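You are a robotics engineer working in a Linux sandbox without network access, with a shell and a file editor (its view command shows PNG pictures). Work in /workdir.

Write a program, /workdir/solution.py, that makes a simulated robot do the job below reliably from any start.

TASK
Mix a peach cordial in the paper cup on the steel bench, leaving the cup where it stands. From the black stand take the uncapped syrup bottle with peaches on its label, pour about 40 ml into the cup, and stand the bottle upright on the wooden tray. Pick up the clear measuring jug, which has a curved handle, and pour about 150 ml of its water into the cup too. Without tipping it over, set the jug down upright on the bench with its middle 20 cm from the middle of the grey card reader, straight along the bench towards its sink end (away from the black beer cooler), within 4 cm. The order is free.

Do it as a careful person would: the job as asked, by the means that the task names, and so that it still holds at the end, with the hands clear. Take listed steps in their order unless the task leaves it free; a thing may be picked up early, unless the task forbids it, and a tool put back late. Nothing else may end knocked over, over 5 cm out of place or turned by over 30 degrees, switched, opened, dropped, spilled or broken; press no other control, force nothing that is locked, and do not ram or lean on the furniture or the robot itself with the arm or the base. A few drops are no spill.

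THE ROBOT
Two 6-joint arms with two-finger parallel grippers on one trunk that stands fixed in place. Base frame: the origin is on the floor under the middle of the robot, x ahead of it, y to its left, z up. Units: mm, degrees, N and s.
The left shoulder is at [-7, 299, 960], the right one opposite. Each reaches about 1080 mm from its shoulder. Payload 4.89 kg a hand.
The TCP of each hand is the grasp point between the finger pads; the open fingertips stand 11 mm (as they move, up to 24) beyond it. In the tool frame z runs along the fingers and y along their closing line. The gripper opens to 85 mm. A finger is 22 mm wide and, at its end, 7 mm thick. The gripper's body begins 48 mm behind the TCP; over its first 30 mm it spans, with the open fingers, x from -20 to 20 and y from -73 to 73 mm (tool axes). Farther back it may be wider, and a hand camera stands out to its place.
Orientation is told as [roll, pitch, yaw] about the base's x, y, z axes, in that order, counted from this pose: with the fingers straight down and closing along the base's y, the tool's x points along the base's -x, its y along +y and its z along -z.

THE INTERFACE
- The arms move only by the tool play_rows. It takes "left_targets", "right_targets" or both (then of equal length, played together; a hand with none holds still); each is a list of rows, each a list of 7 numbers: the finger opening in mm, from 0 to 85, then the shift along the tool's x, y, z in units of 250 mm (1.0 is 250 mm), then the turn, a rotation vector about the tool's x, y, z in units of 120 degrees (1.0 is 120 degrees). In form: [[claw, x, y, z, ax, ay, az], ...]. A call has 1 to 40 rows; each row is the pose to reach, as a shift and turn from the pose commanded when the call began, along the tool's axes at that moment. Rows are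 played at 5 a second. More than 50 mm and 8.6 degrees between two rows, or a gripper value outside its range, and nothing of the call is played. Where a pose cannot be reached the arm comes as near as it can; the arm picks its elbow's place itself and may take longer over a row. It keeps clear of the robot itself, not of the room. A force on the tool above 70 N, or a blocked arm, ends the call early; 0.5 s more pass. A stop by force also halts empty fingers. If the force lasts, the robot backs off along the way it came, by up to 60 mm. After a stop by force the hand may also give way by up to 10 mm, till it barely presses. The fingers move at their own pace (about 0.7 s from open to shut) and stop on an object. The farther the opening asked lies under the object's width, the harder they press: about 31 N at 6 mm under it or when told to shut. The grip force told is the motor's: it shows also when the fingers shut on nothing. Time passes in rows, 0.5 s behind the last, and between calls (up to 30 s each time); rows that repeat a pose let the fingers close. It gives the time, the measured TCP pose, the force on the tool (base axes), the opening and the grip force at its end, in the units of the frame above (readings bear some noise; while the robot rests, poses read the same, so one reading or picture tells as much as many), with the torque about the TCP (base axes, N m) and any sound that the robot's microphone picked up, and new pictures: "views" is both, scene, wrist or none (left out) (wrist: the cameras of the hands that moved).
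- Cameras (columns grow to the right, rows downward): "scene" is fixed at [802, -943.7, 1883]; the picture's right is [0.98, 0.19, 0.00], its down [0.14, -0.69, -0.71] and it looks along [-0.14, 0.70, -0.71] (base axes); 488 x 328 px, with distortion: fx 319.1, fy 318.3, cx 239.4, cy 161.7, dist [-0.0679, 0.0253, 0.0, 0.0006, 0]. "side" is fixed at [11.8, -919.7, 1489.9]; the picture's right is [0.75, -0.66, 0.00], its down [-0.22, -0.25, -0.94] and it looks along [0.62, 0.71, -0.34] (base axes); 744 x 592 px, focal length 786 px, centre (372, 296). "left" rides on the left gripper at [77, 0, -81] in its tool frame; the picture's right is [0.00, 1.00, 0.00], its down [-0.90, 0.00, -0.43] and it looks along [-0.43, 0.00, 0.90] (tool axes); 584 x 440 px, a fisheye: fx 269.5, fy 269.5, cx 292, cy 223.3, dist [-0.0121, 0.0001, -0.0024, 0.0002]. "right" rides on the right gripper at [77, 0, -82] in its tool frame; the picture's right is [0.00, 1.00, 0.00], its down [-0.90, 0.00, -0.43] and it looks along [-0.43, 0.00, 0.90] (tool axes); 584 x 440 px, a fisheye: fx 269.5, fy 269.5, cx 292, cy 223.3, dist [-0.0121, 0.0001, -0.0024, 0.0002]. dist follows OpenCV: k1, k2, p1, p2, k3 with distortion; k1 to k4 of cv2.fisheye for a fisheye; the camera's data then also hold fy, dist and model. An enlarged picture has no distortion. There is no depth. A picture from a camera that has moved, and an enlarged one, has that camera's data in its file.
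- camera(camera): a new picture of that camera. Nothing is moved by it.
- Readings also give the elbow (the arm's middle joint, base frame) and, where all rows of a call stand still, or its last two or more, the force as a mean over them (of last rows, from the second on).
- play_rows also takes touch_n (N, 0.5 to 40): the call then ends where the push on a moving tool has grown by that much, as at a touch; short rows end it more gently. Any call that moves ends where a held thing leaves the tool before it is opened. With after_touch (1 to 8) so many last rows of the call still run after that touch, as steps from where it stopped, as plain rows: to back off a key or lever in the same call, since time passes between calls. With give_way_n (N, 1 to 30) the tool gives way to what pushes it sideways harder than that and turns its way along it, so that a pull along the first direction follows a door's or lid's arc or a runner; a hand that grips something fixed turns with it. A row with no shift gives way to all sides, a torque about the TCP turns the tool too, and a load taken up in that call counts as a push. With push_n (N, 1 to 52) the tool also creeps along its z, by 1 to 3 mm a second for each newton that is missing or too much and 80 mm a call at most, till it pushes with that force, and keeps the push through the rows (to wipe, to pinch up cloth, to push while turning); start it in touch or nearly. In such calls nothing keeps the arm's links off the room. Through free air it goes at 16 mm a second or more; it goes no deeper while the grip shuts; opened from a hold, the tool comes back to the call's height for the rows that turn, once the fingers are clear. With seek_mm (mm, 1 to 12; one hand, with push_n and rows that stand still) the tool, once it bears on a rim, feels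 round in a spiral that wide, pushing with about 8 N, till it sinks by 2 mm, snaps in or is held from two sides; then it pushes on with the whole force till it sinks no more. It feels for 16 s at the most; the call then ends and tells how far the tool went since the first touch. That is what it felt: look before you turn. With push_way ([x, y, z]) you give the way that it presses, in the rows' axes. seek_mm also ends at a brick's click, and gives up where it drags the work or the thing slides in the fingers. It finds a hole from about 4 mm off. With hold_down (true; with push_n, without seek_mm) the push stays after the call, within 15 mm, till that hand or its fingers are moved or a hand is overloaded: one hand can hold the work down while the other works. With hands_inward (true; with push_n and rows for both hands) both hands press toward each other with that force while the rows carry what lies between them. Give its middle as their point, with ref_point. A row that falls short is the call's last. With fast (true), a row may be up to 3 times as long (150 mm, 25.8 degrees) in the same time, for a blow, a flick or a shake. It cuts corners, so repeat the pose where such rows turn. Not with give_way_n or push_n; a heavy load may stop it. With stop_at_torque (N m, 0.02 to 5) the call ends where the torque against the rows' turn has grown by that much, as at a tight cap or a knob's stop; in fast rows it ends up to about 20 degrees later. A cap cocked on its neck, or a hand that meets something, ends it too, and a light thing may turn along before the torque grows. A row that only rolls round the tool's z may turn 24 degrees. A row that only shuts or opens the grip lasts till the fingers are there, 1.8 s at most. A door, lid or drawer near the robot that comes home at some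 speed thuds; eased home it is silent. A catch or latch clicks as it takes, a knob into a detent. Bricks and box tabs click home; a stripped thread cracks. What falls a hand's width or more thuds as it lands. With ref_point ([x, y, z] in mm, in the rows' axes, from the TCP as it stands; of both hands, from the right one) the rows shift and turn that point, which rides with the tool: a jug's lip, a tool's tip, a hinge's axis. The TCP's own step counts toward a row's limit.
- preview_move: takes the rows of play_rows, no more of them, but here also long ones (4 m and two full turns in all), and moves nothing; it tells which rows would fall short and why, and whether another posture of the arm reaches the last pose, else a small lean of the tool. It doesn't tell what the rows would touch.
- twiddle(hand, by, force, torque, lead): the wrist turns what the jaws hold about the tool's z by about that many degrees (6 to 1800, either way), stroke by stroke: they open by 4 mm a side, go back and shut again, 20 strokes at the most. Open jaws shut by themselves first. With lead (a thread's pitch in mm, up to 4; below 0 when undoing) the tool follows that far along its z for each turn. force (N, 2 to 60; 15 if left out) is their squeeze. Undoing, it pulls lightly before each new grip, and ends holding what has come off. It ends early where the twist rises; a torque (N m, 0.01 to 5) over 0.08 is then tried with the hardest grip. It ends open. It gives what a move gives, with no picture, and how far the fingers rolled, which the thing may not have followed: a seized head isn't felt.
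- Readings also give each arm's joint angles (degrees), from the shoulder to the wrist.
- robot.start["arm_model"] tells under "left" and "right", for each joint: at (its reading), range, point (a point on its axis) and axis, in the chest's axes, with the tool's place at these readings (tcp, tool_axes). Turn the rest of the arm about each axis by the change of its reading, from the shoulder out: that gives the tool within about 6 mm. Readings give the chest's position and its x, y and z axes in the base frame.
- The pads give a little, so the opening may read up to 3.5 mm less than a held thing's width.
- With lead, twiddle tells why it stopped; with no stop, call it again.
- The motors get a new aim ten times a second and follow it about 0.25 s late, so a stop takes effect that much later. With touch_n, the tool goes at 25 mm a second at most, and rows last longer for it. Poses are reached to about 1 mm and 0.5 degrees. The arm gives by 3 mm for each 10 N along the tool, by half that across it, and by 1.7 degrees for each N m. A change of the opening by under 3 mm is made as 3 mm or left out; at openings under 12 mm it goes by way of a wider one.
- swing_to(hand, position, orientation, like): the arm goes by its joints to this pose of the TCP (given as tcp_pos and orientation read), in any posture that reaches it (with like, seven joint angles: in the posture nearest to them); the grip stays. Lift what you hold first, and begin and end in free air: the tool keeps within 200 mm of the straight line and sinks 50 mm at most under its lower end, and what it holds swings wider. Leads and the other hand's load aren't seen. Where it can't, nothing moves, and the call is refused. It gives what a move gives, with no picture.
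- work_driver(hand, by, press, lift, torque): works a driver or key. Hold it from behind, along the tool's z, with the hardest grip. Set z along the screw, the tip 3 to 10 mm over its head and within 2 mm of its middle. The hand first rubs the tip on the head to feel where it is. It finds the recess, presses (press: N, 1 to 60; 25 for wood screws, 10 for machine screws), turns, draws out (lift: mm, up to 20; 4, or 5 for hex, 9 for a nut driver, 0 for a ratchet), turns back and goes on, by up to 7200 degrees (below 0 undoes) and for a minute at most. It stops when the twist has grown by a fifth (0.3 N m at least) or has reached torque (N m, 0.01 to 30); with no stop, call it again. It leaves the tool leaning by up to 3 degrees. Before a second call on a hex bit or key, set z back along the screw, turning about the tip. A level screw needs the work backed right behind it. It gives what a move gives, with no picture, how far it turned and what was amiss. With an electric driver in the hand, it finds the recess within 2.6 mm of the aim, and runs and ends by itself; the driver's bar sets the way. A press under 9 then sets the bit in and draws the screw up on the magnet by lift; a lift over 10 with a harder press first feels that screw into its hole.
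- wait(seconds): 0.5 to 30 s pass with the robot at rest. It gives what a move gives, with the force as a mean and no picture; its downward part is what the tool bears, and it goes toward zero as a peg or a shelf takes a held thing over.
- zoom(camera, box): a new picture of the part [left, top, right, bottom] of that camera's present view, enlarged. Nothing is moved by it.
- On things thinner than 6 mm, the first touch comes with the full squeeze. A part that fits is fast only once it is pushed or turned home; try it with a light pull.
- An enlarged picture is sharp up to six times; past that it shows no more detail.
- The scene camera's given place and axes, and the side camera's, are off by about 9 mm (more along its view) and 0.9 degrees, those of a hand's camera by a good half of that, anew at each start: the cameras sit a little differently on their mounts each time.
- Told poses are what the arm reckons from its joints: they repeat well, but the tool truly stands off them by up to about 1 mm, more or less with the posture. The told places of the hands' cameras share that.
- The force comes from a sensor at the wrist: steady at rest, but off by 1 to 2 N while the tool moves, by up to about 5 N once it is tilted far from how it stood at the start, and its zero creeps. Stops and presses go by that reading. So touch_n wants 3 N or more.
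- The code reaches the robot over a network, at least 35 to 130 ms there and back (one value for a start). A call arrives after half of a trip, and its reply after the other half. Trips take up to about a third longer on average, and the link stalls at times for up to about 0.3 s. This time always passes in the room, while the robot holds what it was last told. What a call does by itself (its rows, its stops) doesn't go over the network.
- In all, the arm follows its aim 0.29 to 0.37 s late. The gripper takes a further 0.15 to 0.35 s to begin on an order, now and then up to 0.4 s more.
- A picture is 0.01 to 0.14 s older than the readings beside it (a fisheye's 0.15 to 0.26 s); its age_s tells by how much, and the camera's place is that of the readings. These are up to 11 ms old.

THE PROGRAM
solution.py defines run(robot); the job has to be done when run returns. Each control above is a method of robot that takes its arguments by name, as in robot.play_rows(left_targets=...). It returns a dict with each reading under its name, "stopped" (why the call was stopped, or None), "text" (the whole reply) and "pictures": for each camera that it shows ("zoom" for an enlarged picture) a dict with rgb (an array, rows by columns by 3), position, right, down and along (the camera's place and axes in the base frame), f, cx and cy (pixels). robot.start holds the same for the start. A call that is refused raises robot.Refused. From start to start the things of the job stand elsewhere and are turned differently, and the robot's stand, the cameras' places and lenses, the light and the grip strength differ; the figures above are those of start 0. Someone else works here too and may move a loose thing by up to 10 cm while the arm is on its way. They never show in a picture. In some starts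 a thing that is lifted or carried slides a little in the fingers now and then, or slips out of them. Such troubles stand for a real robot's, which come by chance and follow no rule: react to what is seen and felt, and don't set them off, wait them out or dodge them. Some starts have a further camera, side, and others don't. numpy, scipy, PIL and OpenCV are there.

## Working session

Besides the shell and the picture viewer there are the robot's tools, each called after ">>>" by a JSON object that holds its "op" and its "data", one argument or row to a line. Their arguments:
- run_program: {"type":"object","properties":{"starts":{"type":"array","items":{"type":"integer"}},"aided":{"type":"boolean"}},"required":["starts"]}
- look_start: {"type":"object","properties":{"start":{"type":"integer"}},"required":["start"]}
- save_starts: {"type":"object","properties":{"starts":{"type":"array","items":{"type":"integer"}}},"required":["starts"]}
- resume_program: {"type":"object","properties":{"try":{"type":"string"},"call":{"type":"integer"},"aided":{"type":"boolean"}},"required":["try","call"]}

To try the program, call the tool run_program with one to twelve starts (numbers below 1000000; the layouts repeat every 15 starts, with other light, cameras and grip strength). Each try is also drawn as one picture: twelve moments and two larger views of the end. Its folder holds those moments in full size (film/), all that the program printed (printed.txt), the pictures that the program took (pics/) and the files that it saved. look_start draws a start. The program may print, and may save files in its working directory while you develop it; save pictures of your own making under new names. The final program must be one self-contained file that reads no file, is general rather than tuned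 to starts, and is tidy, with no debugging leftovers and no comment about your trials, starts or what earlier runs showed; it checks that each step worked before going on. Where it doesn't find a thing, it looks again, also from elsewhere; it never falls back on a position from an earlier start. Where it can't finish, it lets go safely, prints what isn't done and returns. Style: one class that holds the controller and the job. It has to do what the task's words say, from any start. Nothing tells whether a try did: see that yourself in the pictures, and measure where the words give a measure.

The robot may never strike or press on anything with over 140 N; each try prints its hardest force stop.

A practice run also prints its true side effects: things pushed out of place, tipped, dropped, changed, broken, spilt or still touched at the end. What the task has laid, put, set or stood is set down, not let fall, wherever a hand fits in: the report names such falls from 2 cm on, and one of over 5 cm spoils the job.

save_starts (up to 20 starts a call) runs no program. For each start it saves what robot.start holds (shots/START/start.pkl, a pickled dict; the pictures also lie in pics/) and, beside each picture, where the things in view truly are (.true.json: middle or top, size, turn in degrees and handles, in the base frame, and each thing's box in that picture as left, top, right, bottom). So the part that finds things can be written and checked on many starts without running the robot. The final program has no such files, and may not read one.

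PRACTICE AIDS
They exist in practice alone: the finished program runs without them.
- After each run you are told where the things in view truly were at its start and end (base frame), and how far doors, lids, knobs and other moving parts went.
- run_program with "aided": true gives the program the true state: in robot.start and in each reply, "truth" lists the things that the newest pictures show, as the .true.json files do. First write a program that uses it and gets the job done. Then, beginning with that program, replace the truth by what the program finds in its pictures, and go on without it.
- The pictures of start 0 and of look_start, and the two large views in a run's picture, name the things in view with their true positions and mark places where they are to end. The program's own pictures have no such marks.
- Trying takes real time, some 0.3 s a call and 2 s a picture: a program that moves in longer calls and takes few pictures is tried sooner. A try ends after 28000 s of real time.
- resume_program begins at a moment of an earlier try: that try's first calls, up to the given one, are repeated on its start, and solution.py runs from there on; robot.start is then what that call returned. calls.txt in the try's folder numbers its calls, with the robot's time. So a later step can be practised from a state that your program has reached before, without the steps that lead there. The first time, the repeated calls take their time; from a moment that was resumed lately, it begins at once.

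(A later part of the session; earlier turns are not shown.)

```bash
cd /workdir && cat src/e_job.py; cat src/z_debug.py; cat mk.sh ed.py
```

```text
    # ---- Picking up and setting down

    def room_for(self, grip, pose):
        """The least gap of the open hand on its way to or from a thing at pose; less near the joints' limits."""
        stops = way_in(grip, tool_for(grip, pose))
        joints = inverse_path(grip.hand, [stops[0], *lines(stops, 45), shifted(stops[-1], LIFT * UP)], grip.wrist)
        if np.isnan(joints).any():
            return -math.inf
        leeway = min(np.abs(joints[:, :, None] - JOINT_RANGE).min(), np.abs(joints[:, 4]).min() - 5)
        gaps = self.clearances(grip.hand, joints, opening=grip.opening, touching=(grip.thing,),
                               other=parked_body(OTHER[grip.hand]))
        return min(gaps.min(), 2.5 * leeway)

    def grasps(self, grips, pose):
        """The grips that have room at a thing, the best first: a merit, the grip and the thing's pose for it."""
        poses = [pose] if grips[0].thing == "jug" else [(pose[0], turn(UP, yaw)) for yaw in range(-120, 121, 10)]
        found = []
        for rank, grip in enumerate(grips):
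            for turned, joints in zip(poses, joints_for(grip, poses)):
                way = abs(bearing(turned[1][:, 0])) / 2 if grip.aims is None else joint_way(joints, grip.aims)
                room = self.room_for(grip, turned) if way < math.inf else 0
                if room > 9:
                    found.append((min(room, 45) - 0.12 * way - 2 * rank + self.whim(), grip, turned))
        return sorted(found, key=lambda grasp: -grasp[0])

    def pick(self, grips):
        """Takes a thing with the best of the grips and lifts it a little."""
        name, hand = grips[0].thing, grips[0].hand

        def choose():
            for _, grip, pose in self.grasps(grips, self.things[name]):
                return grip, pose, way_in(grip, tool_for(grip, pose))[0]
            raise RuntimeError(f"there is no room to take the {name}")

        self.park(OTHER[hand])
        grip, pose, ready = choose()
        self.inspect(hand, name, grip.wrist, inverse(hand, [ready], grip.wrist)[0])
        grip, pose, ready = choose()
        self.travel(hand, ready, grip.wrist, grip.opening)
        for station in range(len(grip.stations)):
            if name == "bottle" or station == 0:
                self.confirm(hand, name)
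            pose = self.things[name] if name == "jug" else (self.things[name][0], pose[1])
            if station == len(grip.stations) - 1:
                self.reaching[hand] = grip
            self.follow(hand, line(self.pose(hand), way_in(grip, tool_for(grip, pose))[station + 1], 15), touch_n=6)
        tare = self.bearing_force(hand)
        self.set_fingers(hand, 0)
        load = self.held[hand] = SimpleNamespace(slide=0.0, weight=0.0, **vars(self.reaching.pop(hand)))
        del self.things[name]
        load.first_sighting = self.look(hand), self.load_pose(hand)
        if not self.has_hold(hand):
            raise RuntimeError(f"the {hand} hand has missed the {name}")
        self.follow(hand, line(self.pose(hand), shifted(self.pose(hand), LIFT * UP), 8))
        load.weight = self.check_load(hand, tare + 1.5) - tare

    def track_slide(self, hand):
        """Returns how far the load has slid down in the fingers since the last look, and allows for that."""
        load = self.held[hand]
        sighting = self.look(hand), compose(self.load_pose(hand), (load.slide * UP, np.eye(3)))
        scores = {"bottle": bottle_slides, "jug": jug_slides}[load.thing](load.first_sighting, sighting)
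        best = np.argmax(scores - 0.004 * np.abs(SLIDES - load.slide))
        slid = SLIDES[best] - load.slide if scores[best] > 0.22 else 0.0
        load.slide += slid
        load.in_tool = compose(load.in_tool, (-slid * UP, np.eye(3)))
        return slid

    def can_stand(self, hand):
        """Whether the load hangs just above a free spot of the bench, the stand or the tray."""
        (place, axes), spheres = self.load_pose(hand), LOAD_SPHERES[self.held[hand].thing]
        foot = standing(place, lift=self.floor(place) - BENCH_TOP)[0]
        under = box_distance(self.in_room(foot - 99 * UP), [FURNITURE["bench"], FURNITURE["stand"]])
        free = self.room_gaps(foot + spheres[:, :3] @ axes.T, spheres[:, 3]).min() > -8
        return free and under < -40 and place[2] - foot[2] < LIFT + 15

    def check_load(self, hand, least_force):
        """Returns the downward force of the upright load. A slide is made up for, a slip ends in a set-down."""
        load, force = self.held[hand], self.bearing_force(hand)
        if not self.has_hold(hand):
            raise RuntimeError(f"the {hand} hand has lost the {load.thing}")
        slid = self.track_slide(hand)
        if (load.slide > 18 or force < least_force) and self.can_stand(hand):
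            self.set_down(hand)
            raise RuntimeError(f"the {load.thing} has slipped in the {hand} hand")
        if slid > 2:
            self.follow(hand, line(self.pose(hand), shifted(self.pose(hand), slid * UP), 8), touch_n=10)
        return force

    def carry(self, hand, path):
        """Takes the load gently through the poses, and checks on it time and again."""
        load, force, alarms = self.held[hand], self.bearing_force(hand), 0
        while path:
            piece = [tool_for(load, pose) for pose in path[:8]]
            if load.slide > 10 and self.path_clearance(hand, piece, load.wrist, grip=load) < 0:
                raise RuntimeError(f"the {load.thing} hangs too low for this way")
            stopped = self.play(hand, lines([self.pose(hand)] + piece, 25), touch_n=4)
            force = self.check_load(hand, force - 2.2)
            alarms += bool(stopped)
            if alarms > 3:
                raise RuntimeError(f"the {hand} arm {stopped}")
            here = self.load_pose(hand)
            done = np.argmin([np.linalg.norm(p - here[0]) + 4 * angle_between(r, here[1]) for p, r in path[:8]])
            path = path[done:] if stopped else path[8:]

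    def spots(self, grip, choices):
        """Those of the choices (cost, pose) at which a grip has room to set its thing down, the room counted in."""
        found = []
        for (cost, pose), joints in zip(choices, joints_for(grip, [pose for _, pose in choices])):
            room = self.clearances(grip.hand, joints, grip, other=None, touching=(grip.thing,))[0]
            room = min(room, self.room_for(grip, pose)) if room > 10 else 0
            if room > 10:
                found.append((cost - min(room, 45) + self.whim(), pose))
        return found

    def put(self, hand, choices):
        """Carries the load to the best of the choices (cost, pose) and stands it there."""
        grip, start = self.held[hand], self.load_pose(hand)
        self.park(OTHER[hand])
        ways = [joint_way(self.joints(hand), [joints]) for joints in joints_for(grip, [pose for _, pose in choices])]
        choices = [(cost + 0.1 * way, pose) for (cost, pose), way in zip(choices, ways) if way < math.inf]
        spots = sorted(self.spots(grip, choices), key=lambda spot: spot[0]) if choices else []
        for margin, (_, pose) in itertools.product(CARRY_MARGINS, spots[:12:3]):
            path = self.carry_path(grip, start, shifted(pose, LIFT * UP), margin)
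            if path:
                self.carry(hand, path)
                return self.set_down(hand)
        self.unfit.add(grip.kind)
        raise RuntimeError(f"there is no way to set the {grip.thing} down")

    def set_down(self, hand):
        """Lowers the load till its weight is taken off the hand, and lets go."""
        place, hanging = self.load_pose(hand)[0], self.bearing_force(hand)
        lowest = shifted(self.pose(hand), (self.floor(place) - place[2] - self.held[hand].slide - 12) * UP)
        for _ in range(8):
            height = self.pose(hand)[0][2]
            touched = self.play(hand, line(self.pose(hand), lowest, 3), touch_n=4)
            if not touched or hanging - self.bearing_force(hand) > 2 or height - self.pose(hand)[0][2] < 1.5:
                break
        self.release(hand)

    def release(self, hand):
        """Opens the hand and draws it back from what it holds, has lost or was reaching for."""
        if hand in self.held:
            place, axes = self.load_pose(hand)
            grip = self.reaching[hand] = self.held.pop(hand)
            self.things[grip.thing] = standing(place, bearing(axes[:, 0]), self.floor(place) - BENCH_TOP)
        grip = self.reaching[hand]
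        self.set_fingers(hand, grip.opening)
        if self.width(hand) < grip.opening - 4:
            raise RuntimeError(f"the {hand} hand doesn't open")
        stops = way_in(grip, self.pose(hand))[::-1]
        del self.reaching[hand]
        if self.path_clearance(hand, lines(stops), grip.wrist, touching=(grip.thing,)) < 5:
            stops = stops[:2]
        self.follow(hand, lines(stops, 12))

    def spare_places(self, name, grips=()):
        """Choices (cost, pose) to stand a thing on a free spot of the bench; with grips, where one has room for it."""
        here = self.things[name] if name in self.things else self.load_pose(*self.held)
        places = level_grid((90, 620, -800, -70), BENCH_TOP, 45).reshape(-1, 3) @ self.room[1].T + self.room[0]
        gaps = self.room_gaps(places + 20 * UP, JUG_RADIUS, touching=(name,))
        costs = 0.06 * np.linalg.norm(places - here[0], axis=1) - 0.4 * np.minimum(gaps, 70)
        choices = []
        for i in [i for i in np.argsort(costs) if gaps[i] > 15][:50]:
            for yaw in range(0, 360, 20):
                pose = standing(places[i], yaw)
                if yaw == 0 or name == "jug":
                    merits = [merit for merit, _, _ in self.grasps(grips, pose)] if grips else [0]
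                choices += [(costs[i] - merit, pose) for merit in merits[:1]]
        return choices

    def put_aside(self, hand, grips=()):
        """Stands the load on the bench, if it can be where one of the grips has room for it."""
        name = self.held[hand].thing
        anywhere = [(cost + 100, pose) for cost, pose in self.spare_places(name)]
        self.put(hand, anywhere + (self.spare_places(name, grips) if grips else []))

    def fetch(self, grips, helpers, aims, moves=2):
        """Gets a thing into one of the grips, to be taken to one of the poses that aims(grip) gives.

        Where none of these grips has room at the thing, the helpers move it first, so many times at the most.
        """
        name = grips[0].thing
        grips = [grip for grip in grips if grip.kind not in self.unfit] or grips
        grips = [aimed(grip, poses) for grip, poses in zip(grips, map(aims, grips)) if poses]
        if not grips:
            raise RuntimeError(f"there is no room for the {name} where it should go")
        for hand, load in list(self.held.items()):
            if any(load.kind == grip.kind and joint_way(self.joints(hand), grip.aims) < math.inf for grip in grips):
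                return
            self.put_aside(hand, grips)
        if moves and not self.grasps(grips, self.things[name]):
            choices = self.spare_places(name, grips)
            self.fetch(helpers, helpers, lambda helper: [pose for _, pose in self.spots(helper, choices)], moves - 1)
            self.put(helpers[0].hand, choices)
        self.pick(grips)

    # ---- Pouring

    def plan_pours(self, grip):
        """Ways to pour, the best first: the heading, the vessel's turn about its axis, the pose to watch from."""
        name, cup = grip.thing, self.things["cup"]
        tilts = np.linspace(0, POURING[name].most, 22)
        pours = []
        for way, spin in itertools.product(range(0, 360, 10), (90, -90) if name == "bottle" else (180,)):
            q = inverse_path("right", [tool_for(grip, pour_pose(name, cup, way, spin, tilt)) for tilt in tilts], grip.wrist)
            if not np.isnan(q).any():
                gap = min(self.clearances("right", q, grip, other=None, touching=("cup", name)).min(),
                          self.clearances("right", q, grip, other=None, touching=(name,)).min() + 15)
                if gap > 20:
                    pours.append((min(gap, 35) + 0.1 * min(q[:, 2].min(), 40), way, spin, q))
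        slant, target = (25, cup[0] + 30 * UP) if name == "bottle" else (34, cup[0] + 55 * UP)
        eyes = [target + far * (turn(heading(side + 90), slant) @ UP)
                for side in range(0, 360, 15) for far in (340, 420, 500) for _ in range(8)]
        watches = [camera_pose(eye, target, 45 * i) for i, eye in enumerate(eyes)]
        joints = inverse("left", watches, 1)
        gaps = self.clearances("left", joints, opening=85, other=None, touching=(name,))
        free = np.flatnonzero(gaps > 20)
        if not len(free):
            return []
        eyes = np.array(eyes)[free]
        watching = arm_spheres("left", joints[free], finger_spheres(85))
        wall = target - 28 * unit((eyes - target) * [1, 1, 0])
        sights = wall[:, None] + (eyes - wall)[:, None] * np.linspace(0.1, 1, 20)[:, None]
        plans = []
        for merit, way, spin, q in pours:
            centres, radii = arm_spheres("right", q, np.vstack([finger_spheres(grip.widths[1]), load_spheres(grip)]))
            apart = np.min([gaps_between(*watching, part[None], radii) for part in centres[::2]], axis=0) - 10
            seen = np.min([gaps_between(sights, np.zeros(20), part[None], radii) for part in centres[-7:]], axis=0)
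            totals = merit + np.minimum(np.minimum(gaps[free], apart), 45) + 0.7 * np.minimum(seen, 25)
            totals = np.where((apart > 12) & (seen > 6), totals - 0.05 * np.linalg.norm(eyes - target, axis=1), -99)
            if totals.max() > -99:
                plans.append(SimpleNamespace(merit=totals.max(), way=way, spin=spin, watch=watches[free[totals.argmax()]],
                                             start=pour_pose(name, cup, way, spin, 0)))
        return sorted(plans, key=lambda plan: -plan.merit)

    def bring_to_cup(self):
        """Carries the vessel up to the cup and sets the left hand to watch."""
        grip = self.held["right"]
        self.inspect("left", "cup")
        self.park("left")
        here = self.load_pose("right")
        plans = [plan for plan in self.plan_pours(grip)
                 if joint_way(self.joints("right"), joints_for(grip, [plan.start])) < math.inf]
        plans.sort(key=lambda plan: 0.1 * np.linalg.norm(plan.start[0] - here[0]) - plan.merit + self.whim())
        for margin, plan in itertools.product(CARRY_MARGINS, plans[:4]):
            path = self.carry_path(grip, here, plan.start, margin)
            if path:
                break
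        else:
            self.unfit.add(grip.kind)
            raise RuntimeError(f"there is no way to pour from the {grip.thing}")
        self.carry("right", path)
        self.travel("left", plan.watch)
        self.confirm("left", "cup")
        self.pouring = plan

    def tilt_to(self, tilt):
        grip, pouring = self.held["right"], self.pouring
        now = math.degrees(math.acos(min(compose(self.aim["right"], grip.in_tool)[1][2, 2], 1.0)))
        tilts = np.linspace(now, tilt, int(abs(tilt - now) / 4) + 2)[1:]
        poses = [tool_for(grip, pour_pose(grip.thing, self.things["cup"], pouring.way, pouring.spin, t)) for t in tilts]
        self.follow("right", lines([self.aim["right"]] + poses, 30), fine=True)

    def read_cup(self):
        """The ml in the cup, or None if its level can't be made out."""
        view = self.look("left", self.things["cup"][0] + 80 * UP, 85)
        cup, score = fit_cup(view, self.things["cup"], (4, 2))
        if score < SIGHTS["cup"].near:
            raise RuntimeError("the cup isn't where it was")
        level, clear = cup_level(view, cup, self.level - 5, POURING[self.held["right"].thing].edge)
        if clear > 0.5:
            self.level = level
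        return cup_volume(self.level) if clear > 0.5 or self.level == CUP_FLOOR else None

    def sip(self, rule, tilt, goal):
        """Pours for a while from the tilt on, ever slower towards the goal, and returns the tilt it got to."""
        readings = []
        for _ in range(40):
            self.tilt_to(tilt)
            volume = self.read_cup()
            if volume is None:
                break
            readings.append((self.state["clock"], volume))
            (then, earlier), now = readings[-3:][0], readings[-1][0]
            rate = max(volume - earlier, 0) / max(now - then, 1)
            if volume + 1.5 * rate > goal - 1 or (tilt == rule.most and rate < 0.3):
                break
            step = np.clip((goal - volume - 3 * rate) / rule.ml_per_degree, 0.3 if rate < rule.trickle else -0.2, rule.step)
            tilt = min(tilt + step, rule.most)
        return tilt

    def pour(self, goal):
        """Pours from the vessel in the right hand till the cup holds the goal."""
        self.bring_to_cup()
        name = self.held["right"].thing
        rule = POURING[name]
        tilt = rule.dry[0] - rule.dry[1] * self.held["right"].weight
        for _ in range(8):
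            self.tilt_to(max(tilt - 8, 1))
            self.rest(2.0)
            self.track_slide("right")
            volume = self.read_cup()
            if volume is None:
                raise RuntimeError("the level in the cup can't be read")
            if volume > goal - rule.slack:
                return self.stop_pouring()
            tilt = self.sip(rule, tilt, goal) - 1.2
        raise RuntimeError(f"the {name} gives no more")

    def stop_pouring(self):
        try:
            self.tilt_to(0.0)
        finally:
            self.pouring = None

    # ---- The job

    def get_ready(self):
        for hand in OTHER:
            place, axes = start = self.pose(hand)
            back = (np.array([min(place[0], 300), place[1], max(place[2], 1300)]), axes)
            self.follow(hand, lines([start, back, PARKING[hand]], 35), 85)

    def pour_starts(self, grip):
        plans = self.plan_pours(grip)
        return [plan.start for plan in plans if plan.merit > plans[0].merit - 12]

    def add_syrup(self):
        self.fetch([BODY_GRIP], NECK_GRIPS, self.pour_starts)
        self.pour(SYRUP_ML)
        self.syrup = cup_volume(self.level)

    def add_water(self):
        self.fetch(HANDLE_GRIPS, HANDLE_GRIPS, self.pour_starts)
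        self.pour(self.syrup + WATER_ML)

    def stand(self, grips, helpers, choices, is_there):
        """Stands a thing at one of the choices (cost, pose) unless it is there, and checks that it then is."""
        if self.held or not is_there():
            self.fetch(grips, helpers, lambda grip: [pose for _, pose in self.spots(grip, choices())])
            self.put("right", choices())
            if not is_there():
                raise RuntimeError(f"the {grips[0].thing} stands off its place")

    def stand_bottle_on_tray(self):
        def choices():
            middle, axes = self.things["tray"]
            offsets = [np.array([x, y, 0]) for x in (0, -45, 45) for y in (0, -25, 25)]
            return [(0.25 * np.linalg.norm(offset), standing(middle + axes @ offset, yaw, TRAY_FLOOR))
                    for offset in offsets for yaw in range(-100, 101, 10)]

        def is_there():
            self.inspect("right", "tray")
            self.inspect("right", "bottle")
            offset = compose(invert(self.things["tray"]), self.things["bottle"])[0]
            return (np.abs(offset[:2]) + BOTTLE_RADIUS + 12 < TRAY_HALF).all()

        self.stand([BODY_GRIP], NECK_GRIPS, choices, is_there)

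    def jug_goal(self):
        return self.things["reader"][0] - JUG_FROM_READER * self.room[1][:, 1]

    def stand_jug_by_reader(self):
        def choices():
            offsets = [np.zeros(3)] + [15 * heading(way) for way in range(0, 360, 60)]
            return [(np.linalg.norm(offset), standing(self.jug_goal() + offset - JUG_MIDDLE * heading(yaw), yaw))
                    for offset in offsets for yaw in range(0, 360, 10)]

        def is_there():
            self.inspect("right", "reader")
            self.inspect("right", "jug")
            place, axes = self.things["jug"]
            return np.linalg.norm((place + JUG_MIDDLE * axes[:, 0] - self.jug_goal())[:2]) < 26

        self.stand(HANDLE_GRIPS, HANDLE_GRIPS, choices, is_there)

    def clear_hands(self):
        for hand in OTHER:
            self.park(hand)

    def recover(self, afresh):
        """Gets the hands clear of what they have missed or lost; afresh, also of what they still hold."""
        for hand in OTHER:
            if hand in self.reaching or (hand in self.held and not self.has_hold(hand)):
                self.release(hand)
        if self.pouring and "right" in self.held:
            self.stop_pouring()
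        self.pouring = None
        for hand in list(self.held) * afresh:
            self.put_aside(hand)

    def attempt(self, step):
        """Tries a step several times and tells whether it worked."""
        self.unfit = set()
        for self.setbacks in range(9):
            try:
                if self.setbacks:
                    self.recover(afresh=self.setbacks % 4 == 0)
                step()
                return True
            except (RuntimeError, self.robot.Refused) as trouble:
                print(f"{step.__name__.replace('_', ' ')}: {trouble}")
        return False

    def run(self):
        steps = [self.get_ready, self.survey, self.add_syrup, self.stand_bottle_on_tray, self.add_water,
                 self.stand_jug_by_reader, self.clear_hands]
        while steps and self.attempt(steps[0]):
            steps.pop(0)
        if steps:
            self.attempt(self.let_go)
            print("Not done: " + ", ".join(step.__name__.replace("_", " ") for step in steps))
        else:
            print(f"Done: {self.syrup:.0f} ml of syrup and {cup_volume(self.level) - self.syrup:.0f} ml of water.")

    def let_go(self):
        for hand in list(self.held):
            if self.setbacks and not self.pouring and self.can_stand(hand):
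                self.set_down(hand)
        self.recover(afresh=True)
        self.clear_hands()


def run(robot):
    Cordial(robot).run()


import time as _time
np.set_printoptions(precision=1,suppress=True,linewidth=200,legacy='1.25')
_N={'peach syrup bottle':'bottle','paper cup':'cup','serving tray':'tray','measuring jug':'jug'}
_T={}
def _tp(t):
    p=np.array(t.get('centre') or t['top'],float)
    if t['name']=='measuring jug': p=p-14.7*heading(t['yaw'])
    return p
_F=open('log.txt','w',buffering=1); _print=print
def print(*a,**k): _print(*a,**k); _print(*a,file=_F,**k)
def _say(s,*a):
    loud=a[0] in('STOP','SOUND') or (a[0]=='MOVED' and np.linalg.norm(a[2]-a[4])>8) or (a[0]=='IN HAND' and abs(a[2][2])>16) or (a[0]=='see' and a[-1] and float(a[2])<0.15)
    _print(f"[{s.state['clock']:.0f}]",*a,file=_F)
    if loud: _print(f"[{s.state['clock']:.0f}]",*a)
def _wrap(name,after=None,before=None):
    f=getattr(Cordial,name)
    def g(s,*a,**k):
        if before: before(s,*a,**k)
        r=f(s,*a,**k)
        if after: after(s,r,*a,**k)
        return r
    g.__name__=name; setattr(Cordial,name,g)
def _note(s,r,reply):
    if reply.get('stopped') and 'as much as was asked' not in reply['stopped']: _say(s,'STOP',reply['stopped'][:150],[s.pose(h)[0] for h in OTHER],[s.width(h) for h in OTHER])
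    if 'ound' in reply.get('text',''): _say(s,'SOUND',[l for l in reply['text'].split('\n') if 'sound' in l.lower()])
    for t in reply.get('truth') or []:
        n=_N.get(t['name'])
        if not n: continue
        held=[h for h in s.held if s.held[h].thing==n]
        if held:
            P=s.load_pose(held[0]); c=compose(P,(np.array([0,0,158.]) if n=='bottle' else np.array([14.7,0,72.]),np.eye(3)))[0]
            d=(np.array(t['centre'])-c)@P[1]; k='slid'+n
            if np.linalg.norm(d-_T.get(k,np.zeros(3)))>4: _say(s,'IN HAND',n,d,'tilt',t['tilt'],'told',round(math.degrees(math.acos(min(1,P[1][2,2])))),'z',round(P[0][2]-900),'w',s.width(held[0])); _T[k]=d
        else:
            _T.pop('slid'+n,None)
            if n in _T and (np.linalg.norm(_tp(t)-_tp(_T[n]))>2.5 or abs(t.get('tilt',0)-_T[n].get('tilt',0))>2):
                _say(s,'MOVED',n,_tp(_T[n]),'->',_tp(t),'yaw',_T[n]['yaw'],t['yaw'],'tilt',t.get('tilt'),'tcp dist',[round(np.linalg.norm(s.pose(h)[0]-_tp(_T[n]))) for h in OTHER])
        _T[n]=t
_wrap('note',_note)
def _acc(s,r,name,pose,score,least):
    e=''
    if pose is not None:
        e=f"{pose[0][:2]} {bearing(pose[1][:,0]):.0f}"
        if name in _T: e+=f" err {(pose[0]-_tp(_T[name]))[:2]}"+(f" {wrap(bearing(pose[1][:,0])-_T[name]['yaw']):.0f}" if name in('jug','tray') else '')
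    if not r or score<0.6 or (name in _T and np.linalg.norm((pose[0]-_tp(_T[name]))[:2])>(8 if name=='tray' or s.state['clock']<45 else 3.5)): _say(s,'see',name,f'{score:.2f}',e,'' if r else 'REJECTED')
_wrap('accept',_acc)
_wrap('pick',lambda s,r,g:_say(s,'picked',g[0].thing,g[0].hand,'w',s.width(g[0].hand),'N',round(s.held[g[0].hand].weight,1)))
_wrap('release',None,lambda s,h:_say(s,'release',h,s.load_pose(h)[0] if h in s.held else '',s.width(h)))
_wrap('bring_to_cup',lambda s,r:_say(s,'way',s.pouring.way,s.pouring.spin))
_cl=cup_level; _L={}
def cup_level(*a):
    r=_cl(*a); _L['r']=r; return r
_wrap('read_cup',lambda s,r:_print(f" {_L['t']:.1f}:{'-' if r is None else round(r)}({_L['r'][1]*100:.0f})",end='',file=_F))
_wrap('tilt_to',None,lambda s,t:_L.update(t=t))
_W=[]
_wrap('check_load',lambda s,r,h,l:_W.append(f'{r:.1f}/{s.held[h].slide:.0f}'))
_wrap('track_slide',lambda s,r,h:abs(r)>2 and _say(s,'SLID',s.held[h].thing,s.held[h].slide))
def _car(s,r,h,p): _say(s,'carried',*_W); _W.clear()
_wrap('carry',_car)
_wrap('play',lambda s,r,h,p,*a,**k:r and len(p)<=8 and h in s.held and k.get('touch_n') and _say(s,'touch',s.state[h+'_ft_force'],'z',round(s.load_pose(h)[0][2]-900)))
_wrap('sip',lambda s,*a:_print(file=_F))
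_wrap('stop_pouring',lambda s,*a:_print(file=_F))
_wrap('survey',lambda s,r:_say(s,'room',s.room[0],round(bearing(s.room[1][:,0]),1),'cpu',round(_time.process_time())))
_wrap('run',lambda s,r:_say(s,'end cpu',round(_time.process_time())))
cd /workdir; cat src/a_geom.py src/b_view.py src/b_find.py src/c_motion.py src/d_look.py src/e_job.py $(for x in "$@"; do echo src/$x.py; done) > solution.py; python -m py_compile solution.py && wc -l solution.py
A='src/a_geom.py'; V='src/b_view.py'; F='src/b_find.py'; C='src/c_motion.py'; L='src/d_look.py'; J='src/e_job.py'; Z='src/z_debug.py'
def sub(f,a,b):
    s=open(f).read(); assert s.count(a)==1,(f,s.count(a),a); open(f,'w').write(s.replace(a,b))
def swap(f,first,nxt,new):
    s=open(f).read(); i=s.index(first); j=s.index(nxt,i+len(first)) if nxt else len(s); open(f,'w').write(s[:i]+new+s[j:])
```

```bash
cd /workdir && cat runs/021_start16/log.txt | cut -c1-900; cat runs/021_start16/calls.txt | sed -n 1,140p | cut -c1-110 | head -150
```

```text
[38] see jug 0.45 [ 502.1 -426.3] 18 err [0.1 2.3] -0 
[53] room [411. 237.   0.] 0.0 cpu 13
[83] picked bottle left w 31.2 N 6.8
[98] IN HAND bottle [-0.9 -4.3 -1.5] tilt 2 told 0 z 31 w 30.4
[106] carried 7.1/0 6.6/0 7.5/0 7.0/0
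[113] touch [-0.1, 2.0, -4.0] z 2
[115] release left [862.2  66.4 902.3] 30.4
[117] MOVED bottle [ 862.   62. 1059.] -> [ 865.   58. 1058.] yaw -83.0 -83.0 tilt 0 tcp dist [128, 697]
[159] picked bottle right w 73.3 N 7.4
[174] carried 8.8/0 8.2/0
[181] way 160 -90
[186] IN HAND bottle [-7.9 -0.1 -4.9] tilt 80 told 80 z 94 w 73.3
 80.2:0(16) 88.2:0(16) 88.9:0(16) 89.6:0(16) 90.3:0(16) 91.0:0(16) 91.7:0(16) 92.4:0(16) 93.1:0(16) 93.8:0(16) 94.5:0(16) 95.2:0(16) 95.9:0(16) 96.6:0(16) 97.3:0(15) 98.0:0(36) 98.7:0(35) 99.4:12(54) 99.6:22(58) 99.4:29(63)
 90.2:41(59)
[261] carried 7.8/0 7.3/0 7.5/0 7.2/0 7.2/0
[268] touch [-0.3, 0.4, -4.3] z 20
[270] release right [ 930.5 -501.2  920.4] 73.3
[272] MOVED bottle [ 923. -504. 1071.] -> [ 965. -492. 1069.] yaw -123.0 -124.0 tilt 4 tcp dist [1012, 11]
[275] MOVED bottle [ 965. -492. 1069.] -> [ 954. -492. 1067.] yaw -124.0 -124.0 tilt 0 tcp dist [1030, 202]
[282] see bottle 0.28 [ 943.3 -509.2] 0 err [-10.7 -17.2] REJECTED
[282] see bottle 0.78 [ 973.9 -622.2] 0 err [  19.9 -130.2] 
[282] see bottle 0.85 [ 972.7 -621.8] 0 err [  18.7 -129.8] 
stand bottle on tray: the bottle stands off its place
[291] see bottle 0.23 [ 977.5 -625. ] 0 err [  23.5 -133. ] REJECTED
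[291] see bottle 0.75 [1024.5 -671.6] 0 err [  70.5 -179.6] 
[291] see bottle 0.80 [1023.7 -671.6] 0 err [  69.7 -179.6] 
stand bottle on tray: there is no room to take the bottle
[319] see bottle 0.79 [1028.1 -677.6] 0 err [  74.1 -185.6] 
stand bottle on tray: there is no room to take the bottle
[339] see bottle 0.47 [1022.1 -677.6] 0 err [  68.1 -185.6] REJECTED
[339] see bottle 0.64 [1007.1 -708.6] 0 err [  53.1 -216.6] 
[339] see bottle 0.66 [1006.3 -708.2] 0 err [  52.3 -216.2] 
stand bottle on tray: there is no room to take the bottle
[360] see bottle 0.68 [1015.1 -713.8] 0 err [  61.1 -221.8] 
stand bottle on tray: there is no room to take the bottle
[379] see bottle 0.64 [1011.5 -729.8] 0 err [  57.5 -237.8] 
stand bottle on tray: there is no room to take the bottle
[399] see bottle 0.61 [1000.7 -735.4] 0 err [  46.7 -243.4] 
stand bottle on tray: there is no room to take the bottle
[418] see bottle 0.58 [1013.9 -735.4] 0 err [  59.9 -243.4] 
stand bottle on tray: there is no room to take the bottle
[437] see bottle 0.58 [1000.7 -729.8] 0 err [  46.7 -237.8] 
stand bottle on tray: there is no room to take the bottle
Not done: stand bottle on tray, add water, stand jug by reader, clear hands
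[446] end cpu 67
1 2.3 s play_rows
2 3.9 s play_rows
3 6.0 s play_rows
4 7.0 s wait
5 7.1 s camera
6 10.2 s play_rows
7 11.2 s wait
8 11.3 s camera
9 15.2 s play_rows
10 16.2 s wait
11 16.2 s camera
12 18.9 s play_rows
13 19.9 s wait
14 20.0 s camera
15 22.5 s play_rows
16 23.7 s play_rows
17 24.8 s wait
18 24.8 s camera
19 27.2 s play_rows
20 28.2 s wait
21 28.2 s camera
22 31.7 s play_rows
23 32.8 s wait
24 32.8 s camera
25 34.9 s play_rows
26 35.9 s wait
27 36.0 s camera
28 37.6 s play_rows
29 51.6 s play_rows
30 52.6 s wait
31 52.7 s zoom
32 60.0 s play_rows
33 62.9 s play_rows
34 64.0 s wait
35 64.0 s zoom
36 65.4 s play_rows
37 66.5 s wait
38 66.5 s zoom
39 71.3 s play_rows
40 72.3 s wait
41 72.3 s zoom
42 76.0 s play_rows
43 77.5 s wait
44 79.8 s play_rows
45 79.8 s camera
46 81.3 s play_rows
47 82.8 s wait
48 82.9 s camera
49 85.2 s wait
50 90.4 s play_rows
51 92.0 s wait
52 92.0 s camera
53 97.8 s play_rows
54 99.3 s wait
55 99.3 s camera
56 104.4 s play_rows
57 106.0 s wait
58 106.0 s camera
59 107.6 s wait
60 110.5 s play_rows
61 112.0 s wait
62 113.1 s play_rows
63 114.7 s wait
64 116.9 s play_rows
65 120.6 s play_rows
66 124.0 s play_rows
67 129.0 s play_rows
68 132.6 s swing_to
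69 138.3 s play_rows
70 139.3 s wait
71 139.4 s zoom
72 141.7 s play_rows
73 142.8 s wait
74 142.8 s zoom
75 146.9 s play_rows
76 147.9 s wait
77 148.0 s zoom
78 152.2 s play_rows
79 153.8 s wait
80 155.8 s play_rows
81 155.8 s camera
82 157.5 s play_rows
83 159.1 s wait
84 159.1 s camera
85 162.3 s play_rows
86 163.3 s wait
87 163.4 s zoom
88 166.1 s play_rows
89 168.5 s wait
90 172.2 s play_rows
91 173.7 s wait
92 173.7 s camera
93 179.0 s play_rows
94 179.8 s play_rows
95 180.9 s wait
96 180.9 s zoom
97 185.9 s play_rows
98 188.4 s wait
99 188.5 s camera
100 188.6 s zoom
101 189.6 s play_rows
102 189.7 s zoom
103 190.6 s play_rows
104 190.6 s zoom
105 191.5 s play_rows
106 191.5 s zoom
107 192.4 s play_rows
108 192.4 s zoom
109 193.3 s play_rows
110 193.4 s zoom
111 194.3 s play_rows
112 194.3 s zoom
113 195.2 s play_rows
114 195.4 s zoom
115 196.4 s play_rows
116 196.4 s zoom
117 197.3 s play_rows
118 197.3 s zoom
119 198.2 s play_rows
120 198.3 s zoom
121 199.2 s play_rows
122 199.2 s zoom
123 200.1 s play_rows
124 200.1 s zoom
125 201.0 s play_rows
126 201.1 s zoom
127 201.9 s play_rows
128 202.0 s zoom
129 202.9 s play_rows
130 202.9 s zoom
131 203.8 s play_rows
132 203.8 s zoom
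133 204.9 s play_rows
134 205.0 s zoom
135 205.8 s play_rows
136 205.9 s zoom
137 206.8 s play_rows
138 206.8 s zoom
139 208.1 s play_rows
140 210.7 s wait
```

```bash
cd /workdir && cat runs/021_start26/log.txt | cut -c1-900; cat t5.py mont.py dev.py
```

```text
[40] see jug 0.40 [ 550.3 -469.9] 5 err [-0.1  1.4] 0 
[55] room [411. 237.   0.] 0.0 cpu 13
[87] picked bottle left w 31.3 N 6.9
[107] carried 7.5/0 7.1/0 7.0/0 7.2/0
[114] release left [816.4 157.4 900.5] 31.3
[139] see bottle 0.81 [819.2 156.2] 0 err [ 3.2 -1.8] 
[142] see bottle 0.84 [819. 156.] 0 err [ 3. -2.] 
[147] see bottle 0.81 [820.8 157.8] 0 err [ 4.8 -0.2] 
[159] picked bottle right w 74.5 N 6.8
[179] carried 9.0/0 7.8/0 7.8/0
[184] way 180 -90
 81.0:0(21) 89.0:0(21) 89.7:0(21) 90.4:0(21) 91.1:0(21) 91.8:0(20) 92.5:0(21) 93.2:0(21) 93.9:0(21) 94.6:0(21) 95.3:0(21) 96.0:0(21) 96.7:0(20) 97.4:0(19) 98.1:0(20) 98.8:0(20) 99.5:0(34) 100.2:0(40) 100.9:50(51)
 91.7:63(57)
[274] carried 7.3/0 8.1/0 7.8/0 8.0/0 7.8/0 7.6/0
[281] touch [0.8, -1.7, -6.2] z 9
[283] release right [ 963.1 -475.9  909.3] 74.5
[292] see tray 0.58 [ 962.6 -478.8] 89 err [ 2.6 -3.8] 179 
[296] see bottle 0.80 [ 963.1 -477.9] 0 err [ 2.1 -2.9] 
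[316] see jug 0.52 [ 551.7 -470.5] 5 err [1.3 0.7] -0 
[331] picked jug right w 9.7 N 4.2
[382] carried 5.1/0 5.2/0 5.8/1 5.1/0 5.3/1 5.8/1 6.1/2
[388] see cup 1.00 [613.2  76.4] 0 err [-2.8 -3.6] 
[388] way 120 180
 49.0:61(99) 57.0:61(99) 58.0:61(98) 59.0:56(99) 60.0:-(39)
 50.8:76(99) 58.8:76(99) 59.8:78(95) 60.8:85(95) 61.8:96(90) 62.8:108(92) 63.8:123(95) 64.7:141(97) 65.2:156(98) 65.5:165(96) 65.7:173(96) 66.0:179(98) 66.3:185(94) 66.6:190(97) 66.9:194(97) 67.2:198(99) 67.5:202(99) 67.8:207(98)
 58.6:209(99)
[487] IN HAND jug [ 2.3 -0.  -3.3] tilt 2 told 0 z 29 w 9.7
[487] carried 4.7/2 4.7/0 4.5/1 4.6/0 4.7/0 5.3/0 4.8/0
[495] touch [0.8, -2.0, -4.9] z 4
[496] release right [ 622.3 -421.9  904.4] 9.7
[498] MOVED jug [ 621.7 -424.3  974. ] -> [ 621.5 -421.   972. ] yaw -69.0 -72.0 tilt 0 tcp dist [828, 95]
Done: 63 ml of syrup and 145 ml of water.
[516] end cpu 39
from dev import *
M=build('a_geom.py','b_view.py','b_find.py')
import math
BANDS={'bottle':(38.0,110,185),'jug':(58.5,133,156)}
def band(view,name,pose):
    r,lo,hi=BANDS[name]
    z=np.arange(lo-50,hi+6,0.5)
    pts=np.array([r*M.heading(a) for a in range(0,360,3)])[:,None]+z[:,None]*M.UP
    w=M.sample(view,cv2.GaussianBlur(view.light,(0,0),1.0),pose[0]+pts@pose[1].T)
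    return np.tanh((w[:,4:]-w[:,:-4])/0.15)
def slide(ref,now):
    t=ref[:,100:-8]; n=t.shape[1]; sc=[]
    for i in range(now.shape[1]-n+1):
        a=now[:,i:i+n]; ok=np.isfinite(a*t)
        sc.append((a*t)[ok].sum()/math.sqrt((a[ok]**2).sum()*np.nansum(t**2)+1e-6))
    sc=np.array(sc); i=sc.argmax(); far=np.abs(np.arange(len(sc))-i)>8
    return (100-i)/2,sc[i],sc[far].max()
def seqs(run):
    calls=[l.split() for l in open(f'runs/{run}/calls.txt') if l[0].isdigit()]
    cams=[(i,c) for i,c in enumerate(calls) if c[3]=='camera']
    files=[f for f in sorted(glob.glob(f'runs/{run}/pics/*_[lr]*.png')) if '/000_' not in f]
    assert len(files)==len(cams),(len(files),len(cams))
    out=[]
    for (i,c),f in zip(cams,files):
        L=M.make_lens(pic(f)); tool=M.compose(L.pose,M.invert((M.CAMERA_PLACE,M.CAMERA_AXES)))
        if calls[i-1][3]=='play_rows':
            name='jug' if abs(tool[0][2]-983.5)<15 else 'bottle'; z=tool[1][:,2]*[1,1,0]
            if name=='bottle': g=M.BODY_GRIP if 'right' in f else min(M.NECK_GRIPS,key=lambda g:abs(g.kind[4]-tool[1][2,2]))
            else: g=None
            out.append(dict(name=name,g=g,pitch=tool[1][2,2],hand=f[-8:],items=[(c[1],f,tool)]))
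        elif out and f[-8:]==out[-1]['hand'] and abs(tool[1][2,2]-out[-1]['pitch'])<0.02 and abs(tool[1][2,1])<0.02 and tool[0][2]-out[-1]['items'][0][2][0][2]<190 and float(c[1])-float(calls[i-2][1])>1.4: out[-1]['items'].append((c[1],f,tool))
    return out
def V(f,w): return view(M,f,opening=w)
if __name__=='__main__':
  for s in sys.argv[1:]:
    print('==',s)
    for q in seqs(f'020_start{s}'):
        name=q['name']; w=10 if name=='jug' else 31 if 'left' in q['hand'] else 75
        _,f,tool=q['items'][0]; v=V(f,w)
        if name=='jug':
            g=max(M.HANDLE_GRIPS[:2],key=lambda g:M.fit_jug([v],M.compose(tool,g.in_tool))[1])
        else: g=q['g']
        ref=band(v,name,M.compose(tool,g.in_tool))
        print(name,w,' '.join('%s:%.1f(%.0f/%.0f)'%((t.split('.')[0],)+tuple(np.array(slide(ref,band(V(f,w),name,M.compose(tl,g.in_tool))))*[1,100,100])) for t,f,tl in q['items'][1:]))
import cv2,numpy as np,sys
def mont(files,out,cols,w=None):
    ims=[cv2.imread(f) if isinstance(f,str) else f for f in files]
    ims=[i for i in ims if i is not None]
    if w: ims=[cv2.resize(i,(w,int(i.shape[0]*w/i.shape[1])),interpolation=cv2.INTER_AREA if w<i.shape[1] else cv2.INTER_CUBIC) for i in ims]
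    H=max(i.shape[0] for i in ims);W=max(i.shape[1] for i in ims)
    rows=(len(ims)+cols-1)//cols
    o=np.zeros((H*rows,W*cols,3),np.uint8)
    for k,i in enumerate(ims):
        o[(k//cols)*H:(k//cols)*H+i.shape[0],(k%cols)*W:(k%cols)*W+i.shape[1]]=i
    cv2.imwrite(out,o)
if __name__=='__main__':
    mont(sys.argv[4:],sys.argv[1],int(sys.argv[2]),int(sys.argv[3]))
import glob,json,cv2,numpy as np,importlib,subprocess,sys,pickle,os
np.set_printoptions(precision=1,suppress=True,linewidth=200)
def build(*parts):
    src=''.join(open('src/'+p).read() for p in parts)
    open('_dev.py','w').write(src); import _dev; return _dev
def pic(f):
    c=json.load(open(f[:-4]+'.json')); c['rgb']=cv2.imread(f)[:,:,::-1].copy(); return c
def view(M,f,hand=None,opening=85,mount=None):
    p=pic(f); L=M.make_lens(p); mount=mount or L.pose; tool=M.compose(mount,M.invert((M.CAMERA_PLACE,M.CAMERA_AXES)))
    own=np.vstack([M.finger_spheres(opening),[(12,s*(opening/4+14),-50,21) for s in(-1,1)],M.HAND_SPHERES[:1]])
    v=M.make_view(hand or ('left' if 'left' in f else 'right'),p,tool[0]+own[:,:3]@tool[1].T,own[:,3]+1); v.mount=mount; return v
def views(M,run,pat='*_[lr]*',hand=None,opening=85):
    return [view(M,f,hand,opening) for f in sorted(glob.glob(f'runs/{run}/pics/{pat}.png'))]
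def grid(x0,x1,y0,y1,z,st):
    X,Y=np.meshgrid(np.arange(x0,x1,st),np.arange(y0,y1,st),indexing='ij'); return np.stack([X,Y,np.full_like(X,z)],-1).astype(float)
def save(f,im): cv2.imwrite(f,np.clip(im,0,255).astype(np.uint8)[...,::-1] if im.ndim==3 else np.clip(im,0,255).astype(np.uint8))
S8=[3,4,6,7,8,9,10,13]
def calibrated(M,s):
    V=views(M,f'011_start{s}'); f=f'v/cal{s}.pkl'
    if not os.path.exists(f): pickle.dump(M.mount_errors(V),open(f,'wb'))
    E=pickle.load(open(f,'rb'))
    C={h:np.median(np.vstack([v.tint[v.clear>0] for v in V if v.hand==h]),0) for h in E}
    for v in V: M.correct_view(v,E[v.hand],C[v.hand])
    return V
```

```bash
cd /workdir && ls runs/021_start16/pics | grep png | tr '\n' ' '; ls runs/021_start16
```

```text
000_left.png 000_right.png 000_scene.png 000_side.png 006_left.png 010_left.png 013_left.png 017_left.png 022_right.png 026_right.png 029_right.png 033_right.png 038_zoom.png 043_zoom.png 047_zoom.png 051_zoom.png 056_left.png 060_left.png 065_left.png 069_left.png 073_left.png 090_zoom.png 094_zoom.png 097_zoom.png 102_right.png 105_right.png 109_zoom.png 115_right.png 119_zoom.png 123_right.png 124_zoom.png 126_zoom.png 128_zoom.png 130_zoom.png 132_zoom.png 134_zoom.png 136_zoom.png 138_zoom.png 141_zoom.png 143_zoom.png 145_zoom.png 147_zoom.png 149_zoom.png 151_zoom.png 153_zoom.png 155_zoom.png 157_zoom.png 159_zoom.png 161_zoom.png 164_zoom.png 167_right.png 168_zoom.png 175_right.png 179_right.png 182_right.png 186_right.png 189_right.png 200_right.png 204_zoom.png 205_right.png 206_zoom.png 209_right.png 212_zoom.png 213_right.png 214_zoom.png 221_right.png 225_zoom.png 230_right.png 233_zoom.png 234_zoom.png 235_zoom.png 240_right.png 243_zoom.png 248_right.png 251_zoom.png 256_right.png 259_zoom.png 263_right.png 267_zoom.png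 271_right.png 274_zoom.png calls.txt
film
film.png
log.txt
pics
printed.txt
solution.py
```

```bash
cd /workdir && P=runs/021_start16/pics; python mont.py v/m.png 3 500 $P/097_zoom.png $P/102_right.png $P/105_right.png $P/115_right.png $P/123_right.png $P/167_right.png $P/175_right.png $P/189_right.png $P/164_zoom.png
```

```text
(no output)
```

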